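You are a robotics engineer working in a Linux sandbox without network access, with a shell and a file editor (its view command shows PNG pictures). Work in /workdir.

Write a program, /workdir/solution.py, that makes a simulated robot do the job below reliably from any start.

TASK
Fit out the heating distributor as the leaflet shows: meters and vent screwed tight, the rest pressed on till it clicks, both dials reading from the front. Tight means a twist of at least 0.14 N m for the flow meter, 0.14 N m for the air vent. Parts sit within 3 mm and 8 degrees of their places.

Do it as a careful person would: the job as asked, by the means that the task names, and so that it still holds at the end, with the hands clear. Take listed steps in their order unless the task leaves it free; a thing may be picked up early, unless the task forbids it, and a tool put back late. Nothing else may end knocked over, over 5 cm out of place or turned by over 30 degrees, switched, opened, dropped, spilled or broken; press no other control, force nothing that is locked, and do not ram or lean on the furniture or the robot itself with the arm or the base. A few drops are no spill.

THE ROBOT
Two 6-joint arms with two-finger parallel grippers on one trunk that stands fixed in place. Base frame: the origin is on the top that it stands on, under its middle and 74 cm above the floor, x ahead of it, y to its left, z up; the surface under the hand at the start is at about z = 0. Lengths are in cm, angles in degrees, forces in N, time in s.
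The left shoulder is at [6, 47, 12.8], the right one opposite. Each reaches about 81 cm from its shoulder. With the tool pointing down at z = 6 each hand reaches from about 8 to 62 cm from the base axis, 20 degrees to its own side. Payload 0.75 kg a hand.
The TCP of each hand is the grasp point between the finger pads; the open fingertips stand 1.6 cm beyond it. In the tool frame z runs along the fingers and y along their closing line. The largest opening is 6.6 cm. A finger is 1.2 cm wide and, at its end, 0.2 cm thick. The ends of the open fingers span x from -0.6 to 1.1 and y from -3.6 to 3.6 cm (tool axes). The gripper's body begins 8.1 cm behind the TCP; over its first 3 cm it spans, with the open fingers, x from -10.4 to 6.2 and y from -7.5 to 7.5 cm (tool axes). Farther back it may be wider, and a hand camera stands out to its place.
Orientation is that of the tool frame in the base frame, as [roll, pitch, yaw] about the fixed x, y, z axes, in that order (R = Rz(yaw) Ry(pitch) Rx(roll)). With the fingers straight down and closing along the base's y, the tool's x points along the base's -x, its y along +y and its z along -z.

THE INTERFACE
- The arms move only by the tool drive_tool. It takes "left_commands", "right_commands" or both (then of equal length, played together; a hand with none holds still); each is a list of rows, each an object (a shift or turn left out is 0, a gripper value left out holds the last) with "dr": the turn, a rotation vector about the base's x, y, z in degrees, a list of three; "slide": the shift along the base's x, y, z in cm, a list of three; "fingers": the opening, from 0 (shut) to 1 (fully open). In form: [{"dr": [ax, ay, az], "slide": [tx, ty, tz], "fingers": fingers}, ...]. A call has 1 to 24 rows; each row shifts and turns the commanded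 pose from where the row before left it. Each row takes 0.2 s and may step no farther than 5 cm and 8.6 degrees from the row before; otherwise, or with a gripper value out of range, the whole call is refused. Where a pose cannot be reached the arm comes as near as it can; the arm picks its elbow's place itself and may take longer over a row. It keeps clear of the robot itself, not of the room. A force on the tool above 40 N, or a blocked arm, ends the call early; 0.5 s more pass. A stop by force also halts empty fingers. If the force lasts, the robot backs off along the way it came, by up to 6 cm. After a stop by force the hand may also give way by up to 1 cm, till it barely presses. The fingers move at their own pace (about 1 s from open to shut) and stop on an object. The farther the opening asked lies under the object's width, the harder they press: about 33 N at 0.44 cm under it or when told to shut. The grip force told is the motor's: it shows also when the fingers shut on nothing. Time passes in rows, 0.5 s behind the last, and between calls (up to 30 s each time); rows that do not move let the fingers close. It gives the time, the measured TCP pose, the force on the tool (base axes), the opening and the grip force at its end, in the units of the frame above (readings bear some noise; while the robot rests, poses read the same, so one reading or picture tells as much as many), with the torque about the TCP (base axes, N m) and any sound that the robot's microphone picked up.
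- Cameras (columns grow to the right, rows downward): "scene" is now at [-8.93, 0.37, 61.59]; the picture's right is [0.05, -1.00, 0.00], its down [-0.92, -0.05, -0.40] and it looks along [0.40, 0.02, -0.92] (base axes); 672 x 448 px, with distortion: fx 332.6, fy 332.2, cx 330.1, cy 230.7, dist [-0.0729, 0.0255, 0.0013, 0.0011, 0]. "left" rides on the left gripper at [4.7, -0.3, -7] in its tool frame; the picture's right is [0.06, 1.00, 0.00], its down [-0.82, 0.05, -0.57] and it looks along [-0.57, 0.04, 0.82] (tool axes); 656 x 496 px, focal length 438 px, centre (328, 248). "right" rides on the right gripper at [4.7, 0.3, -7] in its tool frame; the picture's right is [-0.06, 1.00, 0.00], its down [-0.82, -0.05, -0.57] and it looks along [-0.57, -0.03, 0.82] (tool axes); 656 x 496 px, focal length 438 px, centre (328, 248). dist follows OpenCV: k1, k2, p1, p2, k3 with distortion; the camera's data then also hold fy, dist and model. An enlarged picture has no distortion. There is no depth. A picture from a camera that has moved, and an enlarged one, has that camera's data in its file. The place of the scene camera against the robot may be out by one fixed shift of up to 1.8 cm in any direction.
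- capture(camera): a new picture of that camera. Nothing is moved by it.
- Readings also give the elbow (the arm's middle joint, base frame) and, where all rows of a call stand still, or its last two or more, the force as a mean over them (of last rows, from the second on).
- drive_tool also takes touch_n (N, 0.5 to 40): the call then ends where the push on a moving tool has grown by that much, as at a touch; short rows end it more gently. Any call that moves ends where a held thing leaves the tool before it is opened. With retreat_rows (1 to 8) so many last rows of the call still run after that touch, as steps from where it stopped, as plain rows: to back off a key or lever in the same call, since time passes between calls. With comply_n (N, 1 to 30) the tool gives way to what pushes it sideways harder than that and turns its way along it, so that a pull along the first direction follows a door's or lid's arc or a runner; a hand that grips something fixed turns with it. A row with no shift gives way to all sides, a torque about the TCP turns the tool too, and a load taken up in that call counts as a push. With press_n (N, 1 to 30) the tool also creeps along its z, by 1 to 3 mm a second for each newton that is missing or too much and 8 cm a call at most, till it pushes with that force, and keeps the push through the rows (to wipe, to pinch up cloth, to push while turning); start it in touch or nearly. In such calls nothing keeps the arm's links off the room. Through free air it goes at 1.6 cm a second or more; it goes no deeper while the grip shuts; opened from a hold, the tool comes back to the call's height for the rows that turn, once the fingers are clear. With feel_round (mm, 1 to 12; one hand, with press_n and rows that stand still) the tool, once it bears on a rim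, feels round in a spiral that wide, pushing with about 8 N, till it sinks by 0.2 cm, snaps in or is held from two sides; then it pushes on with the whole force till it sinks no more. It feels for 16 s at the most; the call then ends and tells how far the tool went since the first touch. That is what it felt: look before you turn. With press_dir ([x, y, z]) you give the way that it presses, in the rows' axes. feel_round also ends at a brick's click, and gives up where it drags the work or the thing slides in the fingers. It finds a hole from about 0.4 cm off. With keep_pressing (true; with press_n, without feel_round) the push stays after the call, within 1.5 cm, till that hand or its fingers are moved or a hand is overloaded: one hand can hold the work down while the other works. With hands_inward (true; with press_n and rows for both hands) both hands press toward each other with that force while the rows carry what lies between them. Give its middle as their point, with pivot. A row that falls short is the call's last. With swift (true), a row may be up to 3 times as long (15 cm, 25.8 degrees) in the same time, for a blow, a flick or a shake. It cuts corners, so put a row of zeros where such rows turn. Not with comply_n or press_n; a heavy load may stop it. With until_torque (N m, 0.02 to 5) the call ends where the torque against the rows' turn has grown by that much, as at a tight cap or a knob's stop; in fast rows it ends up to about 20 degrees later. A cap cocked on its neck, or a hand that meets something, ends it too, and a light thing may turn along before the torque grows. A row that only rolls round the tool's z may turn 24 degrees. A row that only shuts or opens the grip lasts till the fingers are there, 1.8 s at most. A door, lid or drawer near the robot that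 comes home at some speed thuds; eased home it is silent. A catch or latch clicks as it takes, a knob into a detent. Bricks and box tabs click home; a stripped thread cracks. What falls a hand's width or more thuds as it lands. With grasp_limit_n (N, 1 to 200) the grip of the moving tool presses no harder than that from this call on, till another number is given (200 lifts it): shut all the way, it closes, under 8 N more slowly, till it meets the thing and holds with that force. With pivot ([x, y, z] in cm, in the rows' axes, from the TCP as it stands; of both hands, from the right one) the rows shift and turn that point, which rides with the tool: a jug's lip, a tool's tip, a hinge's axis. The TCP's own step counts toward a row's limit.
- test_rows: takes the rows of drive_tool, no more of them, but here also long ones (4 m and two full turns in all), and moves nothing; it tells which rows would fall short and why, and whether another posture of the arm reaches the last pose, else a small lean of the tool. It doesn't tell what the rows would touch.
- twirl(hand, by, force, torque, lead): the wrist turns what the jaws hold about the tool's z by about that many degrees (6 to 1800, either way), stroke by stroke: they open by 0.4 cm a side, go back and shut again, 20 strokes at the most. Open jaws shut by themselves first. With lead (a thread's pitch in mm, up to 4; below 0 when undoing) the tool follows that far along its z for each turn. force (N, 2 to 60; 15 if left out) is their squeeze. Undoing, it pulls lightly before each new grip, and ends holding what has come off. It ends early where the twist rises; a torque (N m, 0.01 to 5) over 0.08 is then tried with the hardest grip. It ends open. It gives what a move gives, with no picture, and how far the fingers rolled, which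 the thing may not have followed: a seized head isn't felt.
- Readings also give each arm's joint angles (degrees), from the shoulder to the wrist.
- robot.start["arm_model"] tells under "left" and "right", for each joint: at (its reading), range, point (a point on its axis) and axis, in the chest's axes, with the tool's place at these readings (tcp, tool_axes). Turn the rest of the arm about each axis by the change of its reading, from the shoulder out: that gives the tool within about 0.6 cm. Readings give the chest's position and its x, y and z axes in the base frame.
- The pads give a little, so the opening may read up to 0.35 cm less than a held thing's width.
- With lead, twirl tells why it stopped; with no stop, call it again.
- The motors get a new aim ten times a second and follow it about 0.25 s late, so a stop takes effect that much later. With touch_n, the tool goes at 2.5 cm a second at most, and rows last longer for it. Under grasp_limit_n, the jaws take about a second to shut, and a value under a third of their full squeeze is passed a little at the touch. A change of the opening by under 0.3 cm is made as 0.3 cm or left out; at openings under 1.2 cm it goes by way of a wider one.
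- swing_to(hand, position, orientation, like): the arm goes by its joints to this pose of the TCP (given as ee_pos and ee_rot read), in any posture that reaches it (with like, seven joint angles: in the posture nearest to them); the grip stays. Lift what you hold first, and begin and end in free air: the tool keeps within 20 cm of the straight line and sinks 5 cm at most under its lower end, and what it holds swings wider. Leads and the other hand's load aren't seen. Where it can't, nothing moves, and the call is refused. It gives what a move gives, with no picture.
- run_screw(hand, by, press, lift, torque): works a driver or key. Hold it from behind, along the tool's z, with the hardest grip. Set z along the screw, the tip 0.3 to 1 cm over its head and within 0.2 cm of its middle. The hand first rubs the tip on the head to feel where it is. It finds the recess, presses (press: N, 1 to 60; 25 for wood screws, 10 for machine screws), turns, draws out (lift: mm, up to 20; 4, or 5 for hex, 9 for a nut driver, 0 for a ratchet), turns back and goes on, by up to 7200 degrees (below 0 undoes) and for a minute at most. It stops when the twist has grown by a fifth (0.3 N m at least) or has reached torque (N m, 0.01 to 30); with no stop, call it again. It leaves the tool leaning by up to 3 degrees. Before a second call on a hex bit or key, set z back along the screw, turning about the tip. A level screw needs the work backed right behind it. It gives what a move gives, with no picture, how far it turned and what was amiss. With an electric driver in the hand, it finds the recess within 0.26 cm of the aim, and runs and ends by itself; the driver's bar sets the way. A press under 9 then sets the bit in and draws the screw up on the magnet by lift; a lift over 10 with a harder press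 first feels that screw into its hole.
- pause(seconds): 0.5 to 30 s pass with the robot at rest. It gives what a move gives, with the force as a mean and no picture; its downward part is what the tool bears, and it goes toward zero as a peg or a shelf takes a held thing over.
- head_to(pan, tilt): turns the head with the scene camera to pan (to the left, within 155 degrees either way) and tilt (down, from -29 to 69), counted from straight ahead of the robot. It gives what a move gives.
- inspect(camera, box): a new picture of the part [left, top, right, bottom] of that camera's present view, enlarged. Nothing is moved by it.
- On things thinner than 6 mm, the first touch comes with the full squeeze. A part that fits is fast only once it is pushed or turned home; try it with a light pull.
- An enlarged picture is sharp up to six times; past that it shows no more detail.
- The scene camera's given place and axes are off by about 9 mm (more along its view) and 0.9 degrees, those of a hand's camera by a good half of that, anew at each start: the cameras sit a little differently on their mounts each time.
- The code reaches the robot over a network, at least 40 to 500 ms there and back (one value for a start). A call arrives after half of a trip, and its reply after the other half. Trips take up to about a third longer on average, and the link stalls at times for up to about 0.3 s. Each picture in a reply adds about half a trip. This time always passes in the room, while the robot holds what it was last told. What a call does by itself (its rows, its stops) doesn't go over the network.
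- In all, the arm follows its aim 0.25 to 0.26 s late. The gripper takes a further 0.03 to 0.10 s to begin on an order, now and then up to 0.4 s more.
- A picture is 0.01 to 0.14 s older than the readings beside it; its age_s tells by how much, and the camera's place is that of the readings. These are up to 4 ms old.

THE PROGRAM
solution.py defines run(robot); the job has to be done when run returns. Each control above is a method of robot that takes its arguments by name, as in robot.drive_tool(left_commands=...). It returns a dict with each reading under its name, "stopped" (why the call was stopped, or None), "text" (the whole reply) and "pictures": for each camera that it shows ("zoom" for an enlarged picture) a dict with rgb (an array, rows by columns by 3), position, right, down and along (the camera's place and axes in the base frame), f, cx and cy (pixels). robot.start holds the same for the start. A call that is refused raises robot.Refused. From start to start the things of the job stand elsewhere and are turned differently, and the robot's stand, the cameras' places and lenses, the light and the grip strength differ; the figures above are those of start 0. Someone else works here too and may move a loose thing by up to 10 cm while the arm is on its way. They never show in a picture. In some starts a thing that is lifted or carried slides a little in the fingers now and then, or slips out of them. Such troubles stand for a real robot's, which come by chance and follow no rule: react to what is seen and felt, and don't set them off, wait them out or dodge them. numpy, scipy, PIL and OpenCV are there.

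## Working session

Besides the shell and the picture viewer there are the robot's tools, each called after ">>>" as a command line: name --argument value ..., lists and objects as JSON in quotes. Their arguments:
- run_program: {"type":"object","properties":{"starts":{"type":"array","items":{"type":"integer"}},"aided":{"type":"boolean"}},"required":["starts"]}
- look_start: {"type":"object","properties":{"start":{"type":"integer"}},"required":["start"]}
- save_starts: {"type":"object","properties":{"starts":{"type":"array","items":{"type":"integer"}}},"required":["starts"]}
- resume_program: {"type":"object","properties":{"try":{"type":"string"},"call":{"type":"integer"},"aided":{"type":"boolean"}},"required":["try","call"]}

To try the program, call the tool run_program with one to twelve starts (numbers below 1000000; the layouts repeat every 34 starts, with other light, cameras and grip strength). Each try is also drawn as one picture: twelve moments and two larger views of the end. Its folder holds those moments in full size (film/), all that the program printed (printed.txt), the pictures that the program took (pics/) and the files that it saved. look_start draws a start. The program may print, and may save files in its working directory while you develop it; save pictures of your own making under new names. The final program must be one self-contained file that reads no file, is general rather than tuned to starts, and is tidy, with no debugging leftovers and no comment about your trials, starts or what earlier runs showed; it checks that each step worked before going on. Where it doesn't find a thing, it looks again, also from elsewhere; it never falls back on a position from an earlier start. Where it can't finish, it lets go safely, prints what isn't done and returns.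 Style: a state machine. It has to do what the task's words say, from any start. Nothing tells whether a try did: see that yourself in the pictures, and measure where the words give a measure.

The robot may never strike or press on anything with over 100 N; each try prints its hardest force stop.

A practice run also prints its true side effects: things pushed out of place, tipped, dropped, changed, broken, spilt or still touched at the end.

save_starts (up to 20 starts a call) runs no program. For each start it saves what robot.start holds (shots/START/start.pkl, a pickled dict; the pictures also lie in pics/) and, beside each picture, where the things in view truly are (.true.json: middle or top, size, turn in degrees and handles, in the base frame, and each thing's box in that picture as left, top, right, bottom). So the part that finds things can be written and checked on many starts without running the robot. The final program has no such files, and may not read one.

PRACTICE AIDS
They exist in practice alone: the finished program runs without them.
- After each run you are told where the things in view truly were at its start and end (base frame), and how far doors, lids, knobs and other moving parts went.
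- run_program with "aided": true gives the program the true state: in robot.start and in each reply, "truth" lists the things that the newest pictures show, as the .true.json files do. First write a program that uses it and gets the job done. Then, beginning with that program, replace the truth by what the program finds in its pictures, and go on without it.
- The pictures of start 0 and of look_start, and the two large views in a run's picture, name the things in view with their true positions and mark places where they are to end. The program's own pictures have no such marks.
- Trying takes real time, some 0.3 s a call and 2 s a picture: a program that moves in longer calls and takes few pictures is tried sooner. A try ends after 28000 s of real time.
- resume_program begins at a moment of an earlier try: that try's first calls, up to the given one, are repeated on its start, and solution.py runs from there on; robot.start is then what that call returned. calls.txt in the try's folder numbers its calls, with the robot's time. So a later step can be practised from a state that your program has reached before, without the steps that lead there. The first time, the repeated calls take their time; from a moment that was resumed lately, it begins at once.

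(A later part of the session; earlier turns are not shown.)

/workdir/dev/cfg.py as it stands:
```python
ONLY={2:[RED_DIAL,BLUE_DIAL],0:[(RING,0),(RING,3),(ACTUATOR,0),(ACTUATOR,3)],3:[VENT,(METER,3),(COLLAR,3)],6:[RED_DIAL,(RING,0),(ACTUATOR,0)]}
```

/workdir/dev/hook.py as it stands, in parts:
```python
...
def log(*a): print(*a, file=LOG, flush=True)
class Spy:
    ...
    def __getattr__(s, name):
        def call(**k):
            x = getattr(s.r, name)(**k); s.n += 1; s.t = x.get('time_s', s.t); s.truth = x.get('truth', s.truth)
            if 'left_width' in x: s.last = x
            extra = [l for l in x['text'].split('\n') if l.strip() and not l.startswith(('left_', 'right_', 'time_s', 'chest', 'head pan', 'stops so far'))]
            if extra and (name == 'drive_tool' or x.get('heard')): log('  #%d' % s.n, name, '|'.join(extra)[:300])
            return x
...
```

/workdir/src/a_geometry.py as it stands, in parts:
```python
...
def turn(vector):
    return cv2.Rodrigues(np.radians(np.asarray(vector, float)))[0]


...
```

```bash
cd /workdir && cut -c1-215 runs/015_start6/log.txt
```

```text
GET_BEARINGS #0 t0 cpu0 None left sb0.0
  #1 drive_tool left joints allow a turn about the tool's z of: [170.0, -170.0]
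  #2 drive_tool right joints allow a turn about the tool's z of: [170.0, -170.0]
   survey scene [4, 1, 4, 4, 4, 1, 1] missing [0, 0, 0, 0, 0, 0, 0]
  #11 drive_tool left joints allow a turn about the tool's z of: [170.0, -170.0]
  #13 drive_tool left joints allow a turn about the tool's z of: [220.0, -130.0]
  #15 drive_tool left joints allow a turn about the tool's z of: [120.0, -220.0]
  #17 drive_tool left joints allow a turn about the tool's z of: [170.0, -170.0]
  #19 drive_tool left joints allow a turn about the tool's z of: [170.0, -170.0]
  #20 drive_tool right joints allow a turn about the tool's z of: [170.0, -170.0]
  #22 drive_tool right joints allow a turn about the tool's z of: [220.0, -130.0]
  #24 drive_tool right joints allow a turn about the tool's z of: [120.0, -230.0]
  #26 drive_tool right joints allow a turn about the tool's z of: [170.0, -170.0]
   survey scene [4, 1, 4, 4, 4, 1, 1] missing [0, 0, 0, 0, 0, 0, 0]
CHOOSE #27 t47 cpu9 None right sb0.0
APPROACH #27 t47 cpu10 ('adaptor ring', 0) right sb0.0 at [33.62 18.37  1.64] tilt 0 cost 2.3 left slant 0 open 4.3
  #28 drive_tool right joints allow a turn about the tool's z of: [170.0, -170.0]
  #29 drive_tool left joints allow a turn about the tool's z of: [170.0, -180.0]
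   spot #30 True sup 0.77 agr 0.92 shr 1.00 moved [-0.1  -0.17  0.15] 0 tilt 0  TRUE [ 0.03 -0.04  0.01] tilt 0 yaw -140.0 z [1.2, 2.3]
PICK #30 t56 cpu10 ('adaptor ring', 0) left sb0.0 at [33.52 18.2   1.79] tilt 0 cost 2.1 left slant 0 open 4.3
  #31 drive_tool left joints allow a turn about the tool's z of: [170.0, -170.0]
   spot #32 True sup 0.79 agr 0.95 shr 1.00 moved [0.02 0.03 0.1 ] 0 tilt 0  TRUE [ 0.01 -0.07 -0.09] tilt 0 yaw -140.0 z [1.2, 2.3]
  #33 drive_tool left joints allow a turn about the tool's z of: [170.0, -170.0]
  #34 drive_tool left joints allow a turn about the tool's z of: [170.0, -170.0]
  #35 drive_tool left joints allow a turn about the tool's z of: [170.0, -170.0]
   settle 1 [-0.   -0.01  0.07 -0.3  -0.04 -0.14]
  #36 drive_tool left joints allow a turn about the tool's z of: [170.0, -170.0]
   shut #36 tool moved [ 0.06 -0.03  0.01 -0.21  0.08 -0.2 ] F [-0.8, 0.0, 5.5] T [0.34, 0.43, 0.06] w 2.94/30
  #37 drive_tool left joints allow a turn about the tool's z of: [170.0, -170.0]
   hold #38 True sup 0.75 agr 0.85 shr 1.00 moved [0.03 0.   0.01] turn 0.2 grip [ 0.27 -0.    1.07] w 2.94  TRUE [ 0.06 -0.05 -0.03] tilt 1 yaw -139.0 z [4.3, 5.5]
CARRY #38 t64 cpu10 ('adaptor ring', 0) left sb0.0
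  #39 drive_tool left joints allow a turn about the tool's z of: [170.0, -170.0]
   hold #40 True sup 0.75 agr 0.72 shr 1.00 moved [0. 0. 0.] turn 0.1 grip [ 0.27 -0.    1.07] w 2.94  TRUE [-0.04 -0.02 -0.08] tilt 0 yaw -161.0 z [3.6, 4.8]
SET_DOWN #40 t67 cpu10 ('adaptor ring', 0) left sb0.0 at [20.62  8.06  4.28] tilt 0 cost 2.0 left slant 0 open 4.3
  #41 drive_tool left joints allow a turn about the tool's z of: [170.0, -170.0]
   settle 0 [ 0.03  0.05 -0.1   0.02  0.31 -0.22]
  #42 drive_tool left joints allow a turn about the tool's z of: [170.0, -170.0]
  #43 drive_tool left joints allow a turn about the tool's z of: [170.0, -170.0]
  #44 drive_tool left joints allow a turn about the tool's z of: [170.0, -170.0]
   spot #45 True sup 0.78 agr 0.91 shr 1.00 moved [-0.04  0.01 -0.09] 0 tilt 0  TRUE [ 0.03 -0.02  0.06] tilt 0 yaw -161.0 z [1.2, 2.3]
CHOOSE #45 t73 cpu11 ('adaptor ring', 0) left sb0.6
APPROACH #45 t73 cpu11 ('adaptor ring', 0) left sb0.6 at [20.46  7.95  1.74] tilt 0 cost 0.3 right slant 0 open 4.3
  #46 drive_tool left joints allow a turn about the tool's z of: [170.0, -170.0]
  #47 drive_tool right joints allow a turn about the tool's z of: [170.0, -170.0]
  #48 drive_tool right joints allow a turn about the tool's z of: [170.0, -170.0]
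   spot #49 True sup 0.79 agr 0.92 shr 1.00 moved [0.03 0.23 0.03] 0 tilt 0  TRUE [ 0.   -0.25  0.03] tilt 0 yaw -161.0 z [1.2, 2.3]
PICK #49 t86 cpu11 ('adaptor ring', 0) right sb0.6 at [20.49  8.18  1.77] tilt 0 cost 0.1 right slant 0 open 4.3
  #50 drive_tool right joints allow a turn about the tool's z of: [170.0, -170.0]
   spot #51 True sup 0.80 agr 0.89 shr 1.00 moved [ 0.02 -0.07  0.13] 0 tilt 0  TRUE [-0.02 -0.18 -0.1 ] tilt 0 yaw -161.0 z [1.2, 2.3]
  #52 drive_tool right joints allow a turn about the tool's z of: [170.0, -170.0]
  #53 drive_tool right joints allow a turn about the tool's z of: [170.0, -170.0]
   settle 0 [ 0.08 -0.02 -0.04 -0.02  0.16  0.05]
  #54 drive_tool right joints allow a turn about the tool's z of: [170.0, -170.0]
   shut #54 tool moved [-0.03 -0.09 -0.26 -0.35  0.21  0.01] F [1.7, 7.7, 7.5] T [-0.37, 0.06, -0.04] w 2.94/30
  #55 drive_tool right joints allow a turn about the tool's z of: [170.0, -170.0]
   hold #56 True sup 0.70 agr 0.62 shr 1.00 moved [-0.09 -0.03 -0.2 ] turn 0.5 grip [ 0.16 -0.02  0.97] w 2.94  TRUE [-0.06 -0.25 -0.05] tilt 0 yaw -160.0 z [4.6, 5.7]
CARRY #56 t93 cpu11 ('adaptor ring', 0) right sb0.6
  #57 drive_tool right joints allow a turn about the tool's z of: [170.0, -180.0]
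   hold #58 True sup 0.76 agr 0.85 shr 1.00 moved [ 0.01 -0.   -0.  ] turn 0.2 grip [ 0.17 -0.02  0.97] w 2.94  TRUE [-0.01 -0.09 -0.09] tilt 0 yaw 165.0 z [11.7, 12.9]
PERCH #58 t98 cpu12 ('adaptor ring', 0) right sb0.6 at [ 43.27 -12.59  12.39] tilt 0 cost 0.0 right slant 0 open 4.3
  #59 drive_tool right joints allow a turn about the tool's z of: [170.0, -180.0]
   hold #60 True sup 0.79 agr 0.86 shr 1.00 moved [-0.01 -0.01  0.01] turn 0.1 grip [ 0.16 -0.03  0.98] w 2.94  TRUE [ 0.01 -0.08 -0.12] tilt 0 yaw 165.0 z [9.3, 10.4]
  #61 drive_tool right joints allow a turn about the tool's z of: [170.0, -180.0]
  #62 drive_tool right joints allow a turn about the tool's z of: [170.0, -180.0]
  #63 drive_tool right joints allow a turn about the tool's z of: [170.0, -180.0]
  #64 drive_tool right joints allow a turn about the tool's z of: [170.0, -180.0]
  #65 drive_tool right joints allow a turn about the tool's z of: [170.0, -180.0]
   settle 5 [-0.03 -0.06  0.07  0.07 -0.03  0.18]
  #66 drive_tool right joints allow a turn about the tool's z of: [170.0, -180.0]
   rise rel [ 0.04 -0.02  0.82] [0.01 0.06] F [6.2, 8.2, 3.2] T [-0.37, 0.24, -0.06] w 2.94/30
   rise rel [ 0.04 -0.02  0.82] [0.01 0.06] F [6.2, 8.2, 3.2] T [-0.37, 0.24, -0.06] w 2.94/30
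  #67 drive_tool right joints allow a turn about the tool's z of: [170.0, -180.0]
PRESS #67 t108 cpu12 ('adaptor ring', 0) right sb0.6
  #68 drive_tool right joints allow a turn about the tool's z of: [170.0, -180.0]
   push -6.0 rel [ 0.03 -0.03  0.05] [-0.07  0.01] F [-3.4, -3.1, 11.3] T [0.15, -0.23, 0.02] w 2.94/30
  #69 drive_tool right joints allow a turn about the tool's z of: [170.0, -180.0]|heard: snap
   push -11.0 rel [ 0.04 -0.01 -0.06] [-0.19 -0.17] F [4.0, 1.5, 16.3] T [-0.04, -0.06, 0.03] w 2.94/31
  #70 drive_tool right joints allow a turn about the tool's z of: [170.0, -180.0]
   push -16.0 rel [ 0.04 -0.   -0.08] [-0.28 -0.22] F [3.1, 0.5, 20.1] T [0.0, -0.21, 0.09] w 2.94/30
  #71 drive_tool right joints allow a turn about the tool's z of: [170.0, -180.0]
   push 0.0 rel [ 0.04  0.01 -0.07] [-0.05 -0.21] F [0.5, -1.4, -2.0] T [0.14, -0.07, 0.05] w 2.94/30
  #72 drive_tool right joints allow a turn about the tool's z of: [170.0, -180.0]
  #73 drive_tool right joints allow a turn about the tool's z of: [170.0, -180.0]
   spot #74 True sup 0.72 agr 0.92 shr 0.89 moved [ 0.01 -0.02  0.12] 0 tilt 0 seat [ 0.02 -0.    0.05]  TRUE [ 0.03 -0.07 -0.04] tilt 0 yaw 165.0 z [8.0, 9.1]
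CHOOSE #74 t115 cpu12 ('adaptor ring', 0) right sb0.6
APPROACH #74 t115 cpu13 ('actuator head', 0) right sb0.0 at [ 33.88 -27.6    3.75] tilt 0 cost 0.3 right slant 0 open 5.1
  #75 drive_tool right joints allow a turn about the tool's z of: [170.0, -170.0]
   spot #76 True sup 0.74 agr 0.95 shr 1.00 moved [ 0.03 -0.02  0.03] 0 tilt 0  TRUE [-0.04  0.    0.01] tilt 0 yaw -90.0 z [1.2, 6.3]
PICK #76 t119 cpu13 ('actuator head', 0) right sb0.0 at [ 33.91 -27.62   3.79] tilt 0 cost 0.1 right slant 0 open 5.1
  #77 drive_tool right joints allow a turn about the tool's z of: [170.0, -170.0]
   spot #78 True sup 0.74 agr 0.94 shr 1.00 moved [-0.03 -0.01  0.03] 0 tilt 0  TRUE [-0.    0.01 -0.02] tilt 0 yaw -90.0 z [1.2, 6.3]
  #79 drive_tool right joints allow a turn about the tool's z of: [170.0, -170.0]
  #80 drive_tool right joints allow a turn about the tool's z of: [170.0, -170.0]
  #81 drive_tool right joints allow a turn about the tool's z of: [170.0, -170.0]
   settle 1 [-0.05 -0.05  0.06  0.09  0.09  0.03]
  #82 drive_tool right joints allow a turn about the tool's z of: [170.0, -170.0]
   shut #82 tool moved [ 0.03  0.02  0.01  0.06 -0.09  0.3 ] F [-6.0, -3.3, 1.6] T [-0.11, 0.01, 0.02] w 3.91/30
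  #83 drive_tool right joints allow a turn about the tool's z of: [170.0, -170.0]
   hold #84 True sup 0.74 agr 0.92 shr 1.00 moved [ 0.03 -0.03  0.05] turn 0.2 grip [ 0.31 -0.03  0.64] w 3.91  TRUE [-0.02  0.01  0.07] tilt 0 yaw -90.0 z [4.2, 9.3]
CARRY #84 t128 cpu13 ('actuator head', 0) right sb0.0
  #85 drive_tool right joints allow a turn about the tool's z of: [170.0, -180.0]
   hold #86 True sup 0.75 agr 0.95 shr 1.00 moved [ 0. -0.  0.] turn 0.1 grip [ 0.31 -0.03  0.64] w 3.91  TRUE [ 0.03 -0.08 -0.04] tilt 0 yaw -85.0 z [11.8, 16.9]
PERCH #86 t132 cpu14 ('actuator head', 0) right sb0.0 at [ 43.49 -12.35  14.34] tilt 0 cost 0.0 right slant 0 open 5.1
  #87 drive_tool right joints allow a turn about the tool's z of: [170.0, -180.0]
   D 0.74 292 [ 0.08 -0.04  0.17 -0.03  0.21 -0.11]
   hold #88 True sup 0.75 agr 0.96 shr 1.00 moved [-0. -0.  0.] turn 0.0 grip [ 0.31 -0.03  0.64] w 3.91  TRUE [ 0.08 -0.07 -0.17] tilt 0 yaw -85.0 z [9.0, 14.1]
  #89 drive_tool right joints allow a turn about the tool's z of: [170.0, -180.0]
  #90 drive_tool right joints allow a turn about the tool's z of: [170.0, -180.0]
  #91 drive_tool right joints allow a turn about the tool's z of: [170.0, -180.0]
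  #92 drive_tool right joints allow a turn about the tool's z of: [170.0, -180.0]
  #93 drive_tool right joints allow a turn about the tool's z of: [170.0, -180.0]
   settle 5 [-0.01  0.07 -0.1   0.06  0.09 -0.24]
  #94 drive_tool right joints allow a turn about the tool's z of: [170.0, -180.0]
   rise rel [0.1  0.04 0.43] [ 0.06 -0.28] F [2.5, 1.5, 5.3] T [-0.35, 0.22, 0.03] w 3.91/30
   rise rel [0.1  0.04 0.43] [ 0.06 -0.28] F [2.5, 1.5, 5.3] T [-0.35, 0.22, 0.03] w 3.91/30
  #95 drive_tool right joints allow a turn about the tool's z of: [170.0, -180.0]
PRESS #95 t141 cpu14 ('actuator head', 0) right sb0.0
  #96 drive_tool right joints allow a turn about the tool's z of: [170.0, -180.0]
   push -6.0 rel [0.05 0.07 0.13] [ 0.1  -0.14] F [5.6, 5.2, 18.1] T [-0.4, 0.35, -0.01] w 3.91/30
  #97 drive_tool right joints allow a turn about the tool's z of: [170.0, -180.0]
   push -11.0 rel [0.08 0.06 0.12] [-0.21 -0.21] F [7.5, 5.5, 19.4] T [-0.26, 0.17, -0.03] w 3.91/30
  #98 drive_tool right joints allow a turn about the tool's z of: [170.0, -180.0]|heard: snap
   push -16.0 rel [0.08 0.1  0.  ] [-0.52 -0.26] F [11.3, 9.3, 26.6] T [-0.43, 0.3, 0.01] w 3.91/30
  #99 drive_tool right joints allow a turn about the tool's z of: [170.0, -180.0]
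   push -20.0 rel [ 0.05  0.13 -0.25] [-0.56 -0.4 ] F [10.9, 6.8, 23.9] T [-0.32, 0.25, 0.08] w 3.97/30
  #100 drive_tool right joints allow a turn about the tool's z of: [170.0, -180.0]
   push 0.0 rel [ 0.04  0.14 -0.25] [-0.37 -0.53] F [-4.8, -5.2, -4.5] T [0.04, -0.09, -0.08] w 3.91/30
  #101 drive_tool right joints allow a turn about the tool's z of: [170.0, -180.0]
  #102 drive_tool right joints allow a turn about the tool's z of: [170.0, -180.0]
   D 0.77 476 [-0.09  0.01 -0.24 -0.01 -0.17  0.05]
   spot #103 True sup 0.70 agr 0.98 shr 1.00 moved [0.1  0.01 0.47] 1 tilt 0 seat [0.02 0.02 0.22]  TRUE [ 0.06 -0.06  0.07] tilt 0 yaw -86.0 z [8.2, 13.3]
CHOOSE #103 t150 cpu14 ('actuator head', 0) right sb0.0
APPROACH #103 t150 cpu14 ('red dial', 0) right sb0.0 at [ 28.02 -40.85   2.83] tilt 0 cost 2.4 right slant 0 open 5.1
  #104 drive_tool right joints allow a turn about the tool's z of: [170.0, -170.0]
   spot #105 True sup 0.90 agr 0.98 shr 1.00 moved [-0.1   0.08  0.09] 0 tilt 0 
PICK #105 t154 cpu14 ('red dial', 0) right sb0.0 at [ 27.92 -40.78   2.92] tilt 0 cost 2.2 right slant 5 open 5.1
  #106 drive_tool right joints allow a turn about the tool's z of: [170.0, -170.0]
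   spot #107 True sup 0.88 agr 0.96 shr 1.00 moved [-0.01  0.02  0.06] 0 tilt 0 
  #108 drive_tool right joints allow a turn about the tool's z of: [170.0, -170.0]
  #109 drive_tool right joints allow a turn about the tool's z of: [170.0, -170.0]
   settle 0 [ 0.05 -0.04  0.03  0.05 -0.12 -0.32]
  #110 drive_tool right joints allow a turn about the tool's z of: [170.0, -170.0]
   shut #110 tool moved [-0.02  0.03 -0.06 -0.03  0.1  -0.  ] F [-4.5, -2.4, 5.4] T [0.08, -0.11, 0.0] w 3.84/29
  #111 drive_tool right joints allow a turn about the tool's z of: [170.0, -170.0]
   hold #112 True sup 0.84 agr 0.93 shr 1.00 moved [ 0.03 -0.03 -0.02] turn 0.5 grip [ 0.15 -0.03  0.9 ] w 3.84 
CARRY #112 t162 cpu15 ('red dial', 0) right sb0.0
  #113 drive_tool right joints allow a turn about the tool's z of: [170.0, -170.0]
   hold #114 True sup 0.81 agr 0.88 shr 1.00 moved [ 0.01 -0.   -0.  ] turn 0.4 grip [ 0.16 -0.03  0.9 ] w 3.84 
PERCH #114 t166 cpu15 ('red dial', 0) right sb0.0 at [ 37.1  -19.15  12.72] tilt 1 cost 2.2 right slant 5 open 5.1
  #115 drive_tool right joints allow a turn about the tool's z of: [170.0, -170.0]
   hold #116 True sup 0.79 agr 0.88 shr 1.00 moved [ 0. -0. -0.] turn 0.1 grip [ 0.16 -0.03  0.9 ] w 3.84 
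  #117 drive_tool right joints allow a turn about the tool's z of: [170.0, -170.0]
  #118 drive_tool right joints allow a turn about the tool's z of: [170.0, -170.0]
  #119 drive_tool right joints allow a turn about the tool's z of: [170.0, -170.0]
   settle 3 [ 0.01 -0.02  0.04 -0.13  0.16 -0.16]
  #120 drive_tool right joints allow a turn about the tool's z of: [170.0, -170.0]
   rise rel [0.02 0.03 1.58] [-0.15  0.27] F [1.0, 1.2, 7.3] T [0.02, 0.0, 0.03] w 3.84/30
   rise rel [0.02 0.03 1.58] [-0.15  0.27] F [1.0, 1.2, 7.3] T [0.02, 0.0, 0.03] w 3.84/30
  #121 drive_tool right joints allow a turn about the tool's z of: [170.0, -170.0]
  #122 drive_tool right joints allow a turn about the tool's z of: [170.0, -170.0]
   push 0.0 rel [0.   0.04 0.56] [-0.23  0.46] F [5.9, 5.2, 4.5] T [-0.29, 0.28, -0.07] w 3.84/29
  #123 drive_tool right joints allow a turn about the tool's z of: [170.0, -170.0]
  #124 drive_tool right joints allow a turn about the tool's z of: [170.0, -170.0]
   spot #125 True sup 0.86 agr 0.97 shr 1.00 moved [0.03 0.01 0.04] 1 tilt 0 seat [0.01 0.03 0.6 ] 
CHOOSE #125 t178 cpu15 ('red dial', 0) right sb0.0
TURN #125 t178 cpu15 ('red dial', 0) right sb0.0
FACE #125 t178 cpu15 ('red dial', 0) right sb0.0
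  #126 drive_tool right joints allow a turn about the tool's z of: [170.0, -170.0]
   spot #127 True sup 0.88 agr 0.97 shr 1.00 moved [0.02 0.02 0.  ] 1 tilt 0 seat [ 0.02 -0.01  0.6 ] 
   misturn 122.99351224621154
  #128 drive_tool right joints allow a turn about the tool's z of: [110.0, -240.0]
  #129 drive_tool right joints allow a turn about the tool's z of: [110.0, -240.0]
  #130 drive_tool right joints allow a turn about the tool's z of: [110.0, -240.0]
   settle 0 [ 0.1  -0.01  0.02  0.19  0.26 -0.13]
  #131 drive_tool right joints allow a turn about the tool's z of: [110.0, -240.0]
   shut #131 tool moved [-0.03 -0.01 -0.11 -0.01  0.22 -0.  ] F [3.4, 3.9, 9.0] T [-0.31, 0.32, -0.05] w 3.84/30
  #132 drive_tool right joints allow a turn about the tool's z of: [230.0, -110.0]
   sweep -121>1 turned 0 off [-0.08  0.07  0.13] F [-3.8, -3.8, -1.9] T [0.12, -0.31, 0.03] w 3.84/30
   misturn 1.6707592036403298
PRESS #133 t192 cpu16 ('red dial', 0) right sb0.0
  #134 drive_tool right joints allow a turn about the tool's z of: [230.0, -110.0]
   push -6.0 rel [0.02 0.03 0.25] [ 0.19 -0.07] F [2.9, 1.6, 11.3] T [-0.41, 0.13, -0.05] w 3.84/30
  #135 drive_tool right joints allow a turn about the tool's z of: [230.0, -110.0]|heard: snap
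   push -11.0 rel [0.02 0.03 0.01] [ 0.2  -0.26] F [4.8, 1.9, 16.1] T [-0.29, 0.0, -0.04] w 3.84/29
  #136 drive_tool right joints allow a turn about the tool's z of: [230.0, -110.0]
   push -16.0 rel [0.02 0.03 0.  ] [ 0.1  -0.27] F [1.9, -1.7, 16.9] T [0.07, -0.5, 0.04] w 3.84/30
  #137 drive_tool right joints allow a turn about the tool's z of: [230.0, -110.0]
   push 0.0 rel [0.02 0.04 0.03] [ 0.2  -0.27] F [-5.2, -7.8, -8.3] T [0.36, -0.37, 0.0] w 3.84/30
  #138 drive_tool right joints allow a turn about the tool's z of: [230.0, -110.0]
  #139 drive_tool right joints allow a turn about the tool's z of: [230.0, -110.0]
   spot #140 True sup 0.90 agr 0.94 shr 1.00 moved [ 0.02  0.01 -0.54] 1 tilt 1 seat [ 0.05 -0.01  0.06] 
CHOOSE #140 t199 cpu16 ('red dial', 0) right sb0.0
FINISH #140 t199 cpu16 ('red dial', 0) right sb0.0
  #141 drive_tool right joints allow a turn about the tool's z of: [170.0, -170.0]
END #141 t204 cpu16 mem269 [ 0.21 -0.24 -0.06 -1.13 -0.39 -0.31 -1.21 -0.27  0.12  2.25  0.73 -0.62  0.49  0.31 -0.18  0.01  0.29 -0.07  0.28  0.06  0.26 -0.22 -0.44  0.23  0.16  0.18  0.74  0.21 -0.03 -0.29 38.78 -
 32.54 -5.08 -0.2 ]
```

```bash
cd /workdir && sed -i "s/'head pan', 'stops so far'))\]/'head pan', 'stops so far', 'left joints', 'right joints'))]/" dev/hook.py && cat > L <<'EOF'
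#!/bin/bash
# L run start [from_call to_call]
f=/workdir/runs/$(printf %03d $1)_start$2/log.txt
sed -E "s/(left|right) joints allow a turn[^]]*\]\|?//; /drive_tool $/d; s/ +/ /g; s/\[ /[/g; s/ \]/]/g; s/: the force on the tool passed its limit//; s/\(the readings are.*//" $f | awk -v a=${3:-0} -v b=${4:-99999} '{ if (match($0,/#[0-9]+/)) n=substr($0,RSTART+1,RLENGTH-1)+0; if (n>=a && n<=b) print }' | cut -c1-${W:-200}
EOF
chmod +x L; ./L 15 2 | grep -E "^(MISHAP|LOST|PUT|SEARCH|END)|False| D " | head -70; ./L 15 2 | grep -E "^CHOOSE" | awk '{k=$5 $6 $7; if (k!=p) printf "%s %s %s%s%s; ", $2,$3,$5,$6,$7; p=k}'
```

```text
MISHAP #54 perch stopped in row 8 (left hand) at 40 N 
MISHAP #73 pick something is in the fingers' way
 D 0.80 754 [-0.01 -0.03 -0.16 -0.11 -0.03 0.18]
 D 0.75 625 [0.1 -0.09 0.11 -0. 0.01 -0.09]
 D 0.75 448 [-0.1 0.11 -0.15 -0.06 0.01 0.01]
 D none
 D none
 spot #544 False sup 0.43 agr 0.94 shr 0.74 moved [0. 0. 0.] 0 tilt 2 seat [0.07 0.12 2.06] TRUE [-0.11 0.05 -0.66] tilt 17 yaw -137.0 z [9.9, 12.4]
LOST #544 t857 cpu33 ('lock collar', 2) left sb0.0
MISHAP #635 perch the lock collar doesn't go into its seat
MISHAP #651 press stopped in row 1 (left hand) at 40 N 
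PUT_AWAY #653 t976 cpu40 ('lock collar', 1) left sb2.0
MISHAP #682 press stopped in row 1 (left hand) at 40 N 
SEARCH #701 t1024 cpu42 ('lock collar', 0) left sb0.0
 D 0.74 169 [0.15 -0.25 0.09 -0.17 -0.01 -0.16]
 D 0.80 1421 [-0.09 0.25 -0.1 0.09 -0.03 0.01]
 D 0.78 786 [-0.08 -0.21 0.01 -0.18 0.04 0.18]
 D 0.78 385 [0.05 0.29 0.03 0.12 -0.04 -0.02]
SEARCH #739 t1067 cpu46 ('lock collar', 0) right sb4.0
 D 0.74 173 [0.09 -0.12 0.04 -0.11 -0. -0.2]
 D 0.80 1424 [-0.08 0.14 -0.06 0.06 -0.02 0.22]
 D 0.79 403 [0.03 0.18 0.03 0.07 -0.04 -0.02]
SEARCH #777 t1106 cpu50 ('lock collar', 0) right sb8.0
 D 0.71 177 [0.08 -0.2 0.09 -0.15 0. -0.29]
 D 0.80 1407 [-0.07 0.22 -0.07 0.09 -0.07 0.18]
 D 0.77 387 [0.08 0.14 0.06 0.1 -0.07 -0.01]
 D 0.71 392 [-0.07 0.01 -0.15 0.07 0. 0.19]
MISHAP #886 press stopped in row 1 (left hand) at 40 N 
MISHAP #889 carry stopped in row 3 (left hand) at 40 N 
 D 0.70 364 [-0.13 0.12 0.01 -0.03 -0.02 -0.78]
PUT_AWAY #891 t1227 cpu58 ('adaptor ring', 2) left sb2.0
MISHAP #891 put_away no place to set the adaptor ring down
MISHAP #1029 press stopped in row 1 (right hand) at 40 N 
MISHAP #1043 press stopped in row 1 (right hand) at 40 N 
MISHAP #1060 press stopped in row 1 (right hand) at 40 N 
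MISHAP #1095 press stopped in row 1 (right hand) at 40 N 
MISHAP #1110 press stopped in row 1 (right hand) at 40 N 
MISHAP #1128 press stopped in row 1 (right hand) at 40 N 
 D none
 D 0.69 142 [0.1 -0.12 -0.04 -0.05 -0.02 -0.12]
 D 0.79 329 [0.08 0.07 0.14 0.12 0.06 -0.27]
 D 0.72 208 [0.06 -0.1 -0.15 -0.09 -0.04 -0.2]
 spot #1468 False sup 0.52 agr 0.79 shr 1.00 moved [0. 0. 0.] 0 tilt 2 seat [0.01 -0. 1.59] 
 spot #1521 False sup 0.39 agr 0.55 shr 1.00 moved [0. 0. 0.] 0 tilt 8 seat [0.04 0.02 1.55] 
LOST #1521 t1872 cpu86 ('blue dial', 0) left sb0.0
MISHAP #1538 choose no way to take hold of a blue dial
MISHAP #1546 choose no way to take hold of a blue dial
MISHAP #1554 choose no way to take hold of a blue dial
MISHAP #1562 choose no way to take hold of a blue dial
MISHAP #1570 choose no way to take hold of a blue dial
MISHAP #1578 choose no way to take hold of a blue dial
MISHAP #1586 choose no way to take hold of a blue dial
MISHAP #1594 choose no way to take hold of a blue dial
END #1594 t1902 cpu100 mem268 [0.11 -0.18 -0.02 0.48 1.23 -2.33 -0.16 -0.42 0.07 0.87 0.25 4.14 -0.21 0.02 -0.34 0.09 -0.15 -0.11 -0.46 -0.03 0.38 -0.11 0.19 0.24 0.76 -1.21 -0.11 -0.18
#27 t39 Nonerightsb0.0; #65 t82 ('flowmeter',3); #171 t245 ('flowmeter',2); #248 t385 ('flowmeter',1); #323 t521 ('flowmeter',0); #425 t676 ('airvent',0); #489 t792 ('lockcollar',3); #554 t864 ('lockcollar',2); #659 t986 ('lockcollar',1); #739 t1067 ('lockcollar',0); #835 t1164 ('adaptorring',3); #911 t1243 ('adaptorring',2); #938 t1270 ('adaptorring',1); #970 t1313 ('adaptorring',0); #997 t1346 ('actuatorhead',0); #1170 t1506 ('actuatorhead',1); #1210 t1561 ('actuatorhead',2); #1406 t1735 ('actuatorhead',3); #1451 t1786 ('reddial',0); #1506 t1850 ('bluedial',0); 
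```

```bash
cd /workdir && ls && wc -l src/* dev/*.py && cat mk.sh L
```

```text
L
__pycache__
dev
mk.sh
mont.py
pics
runs
shots
solution.py
src
start0
   276 src/a_geometry.py
   194 src/b_models.py
   195 src/c_vision.py
   191 src/d_kinematics.py
   124 src/e_arm.py
   240 src/f_finding.py
   179 src/g_world.py
   226 src/h_planning.py
   447 src/i_job.py
    57 dev/base.py
    23 dev/cal.py
    28 dev/cal2.py
     1 dev/cfg.py
    29 dev/collect1.py
    24 dev/collect2.py
    30 dev/collect3.py
    17 dev/collect4.py
    36 dev/colstat.py
    31 dev/ds.py
    79 dev/exp.py
    21 dev/fitbench.py
    17 dev/fitbench2.py
     9 dev/fitdist.py
    20 dev/fitfing.py
    26 dev/fitparts.py
    25 dev/fitparts2.py
    46 dev/fric.py
   101 dev/hook.py
    32 dev/lib.py
    12 dev/t_cal.py
    12 dev/t_det.py
    26 dev/t_det2.py
    28 dev/t_plan.py
   116 dev/trk.py
    26 dev/x1.py
    29 dev/x2.py
    19 dev/x3.py
  2992 total
#!/bin/bash
cd /workdir; cat src/*.py "$@" > solution.py; python3 -m py_compile solution.py
#!/bin/bash
# L run start [from_call to_call]
f=/workdir/runs/$(printf %03d $1)_start$2/log.txt
sed -E "s/(left|right) joints allow a turn[^]]*\]\|?//; /drive_tool $/d; s/ +/ /g; s/\[ /[/g; s/ \]/]/g; s/: the force on the tool passed its limit//; s/\(the readings are.*//" $f | awk -v a=${3:-0} -v b=${4:-99999} '{ if (match($0,/#[0-9]+/)) n=substr($0,RSTART+1,RLENGTH-1)+0; if (n>=a && n<=b) print }' | cut -c1-${W:-200}
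```

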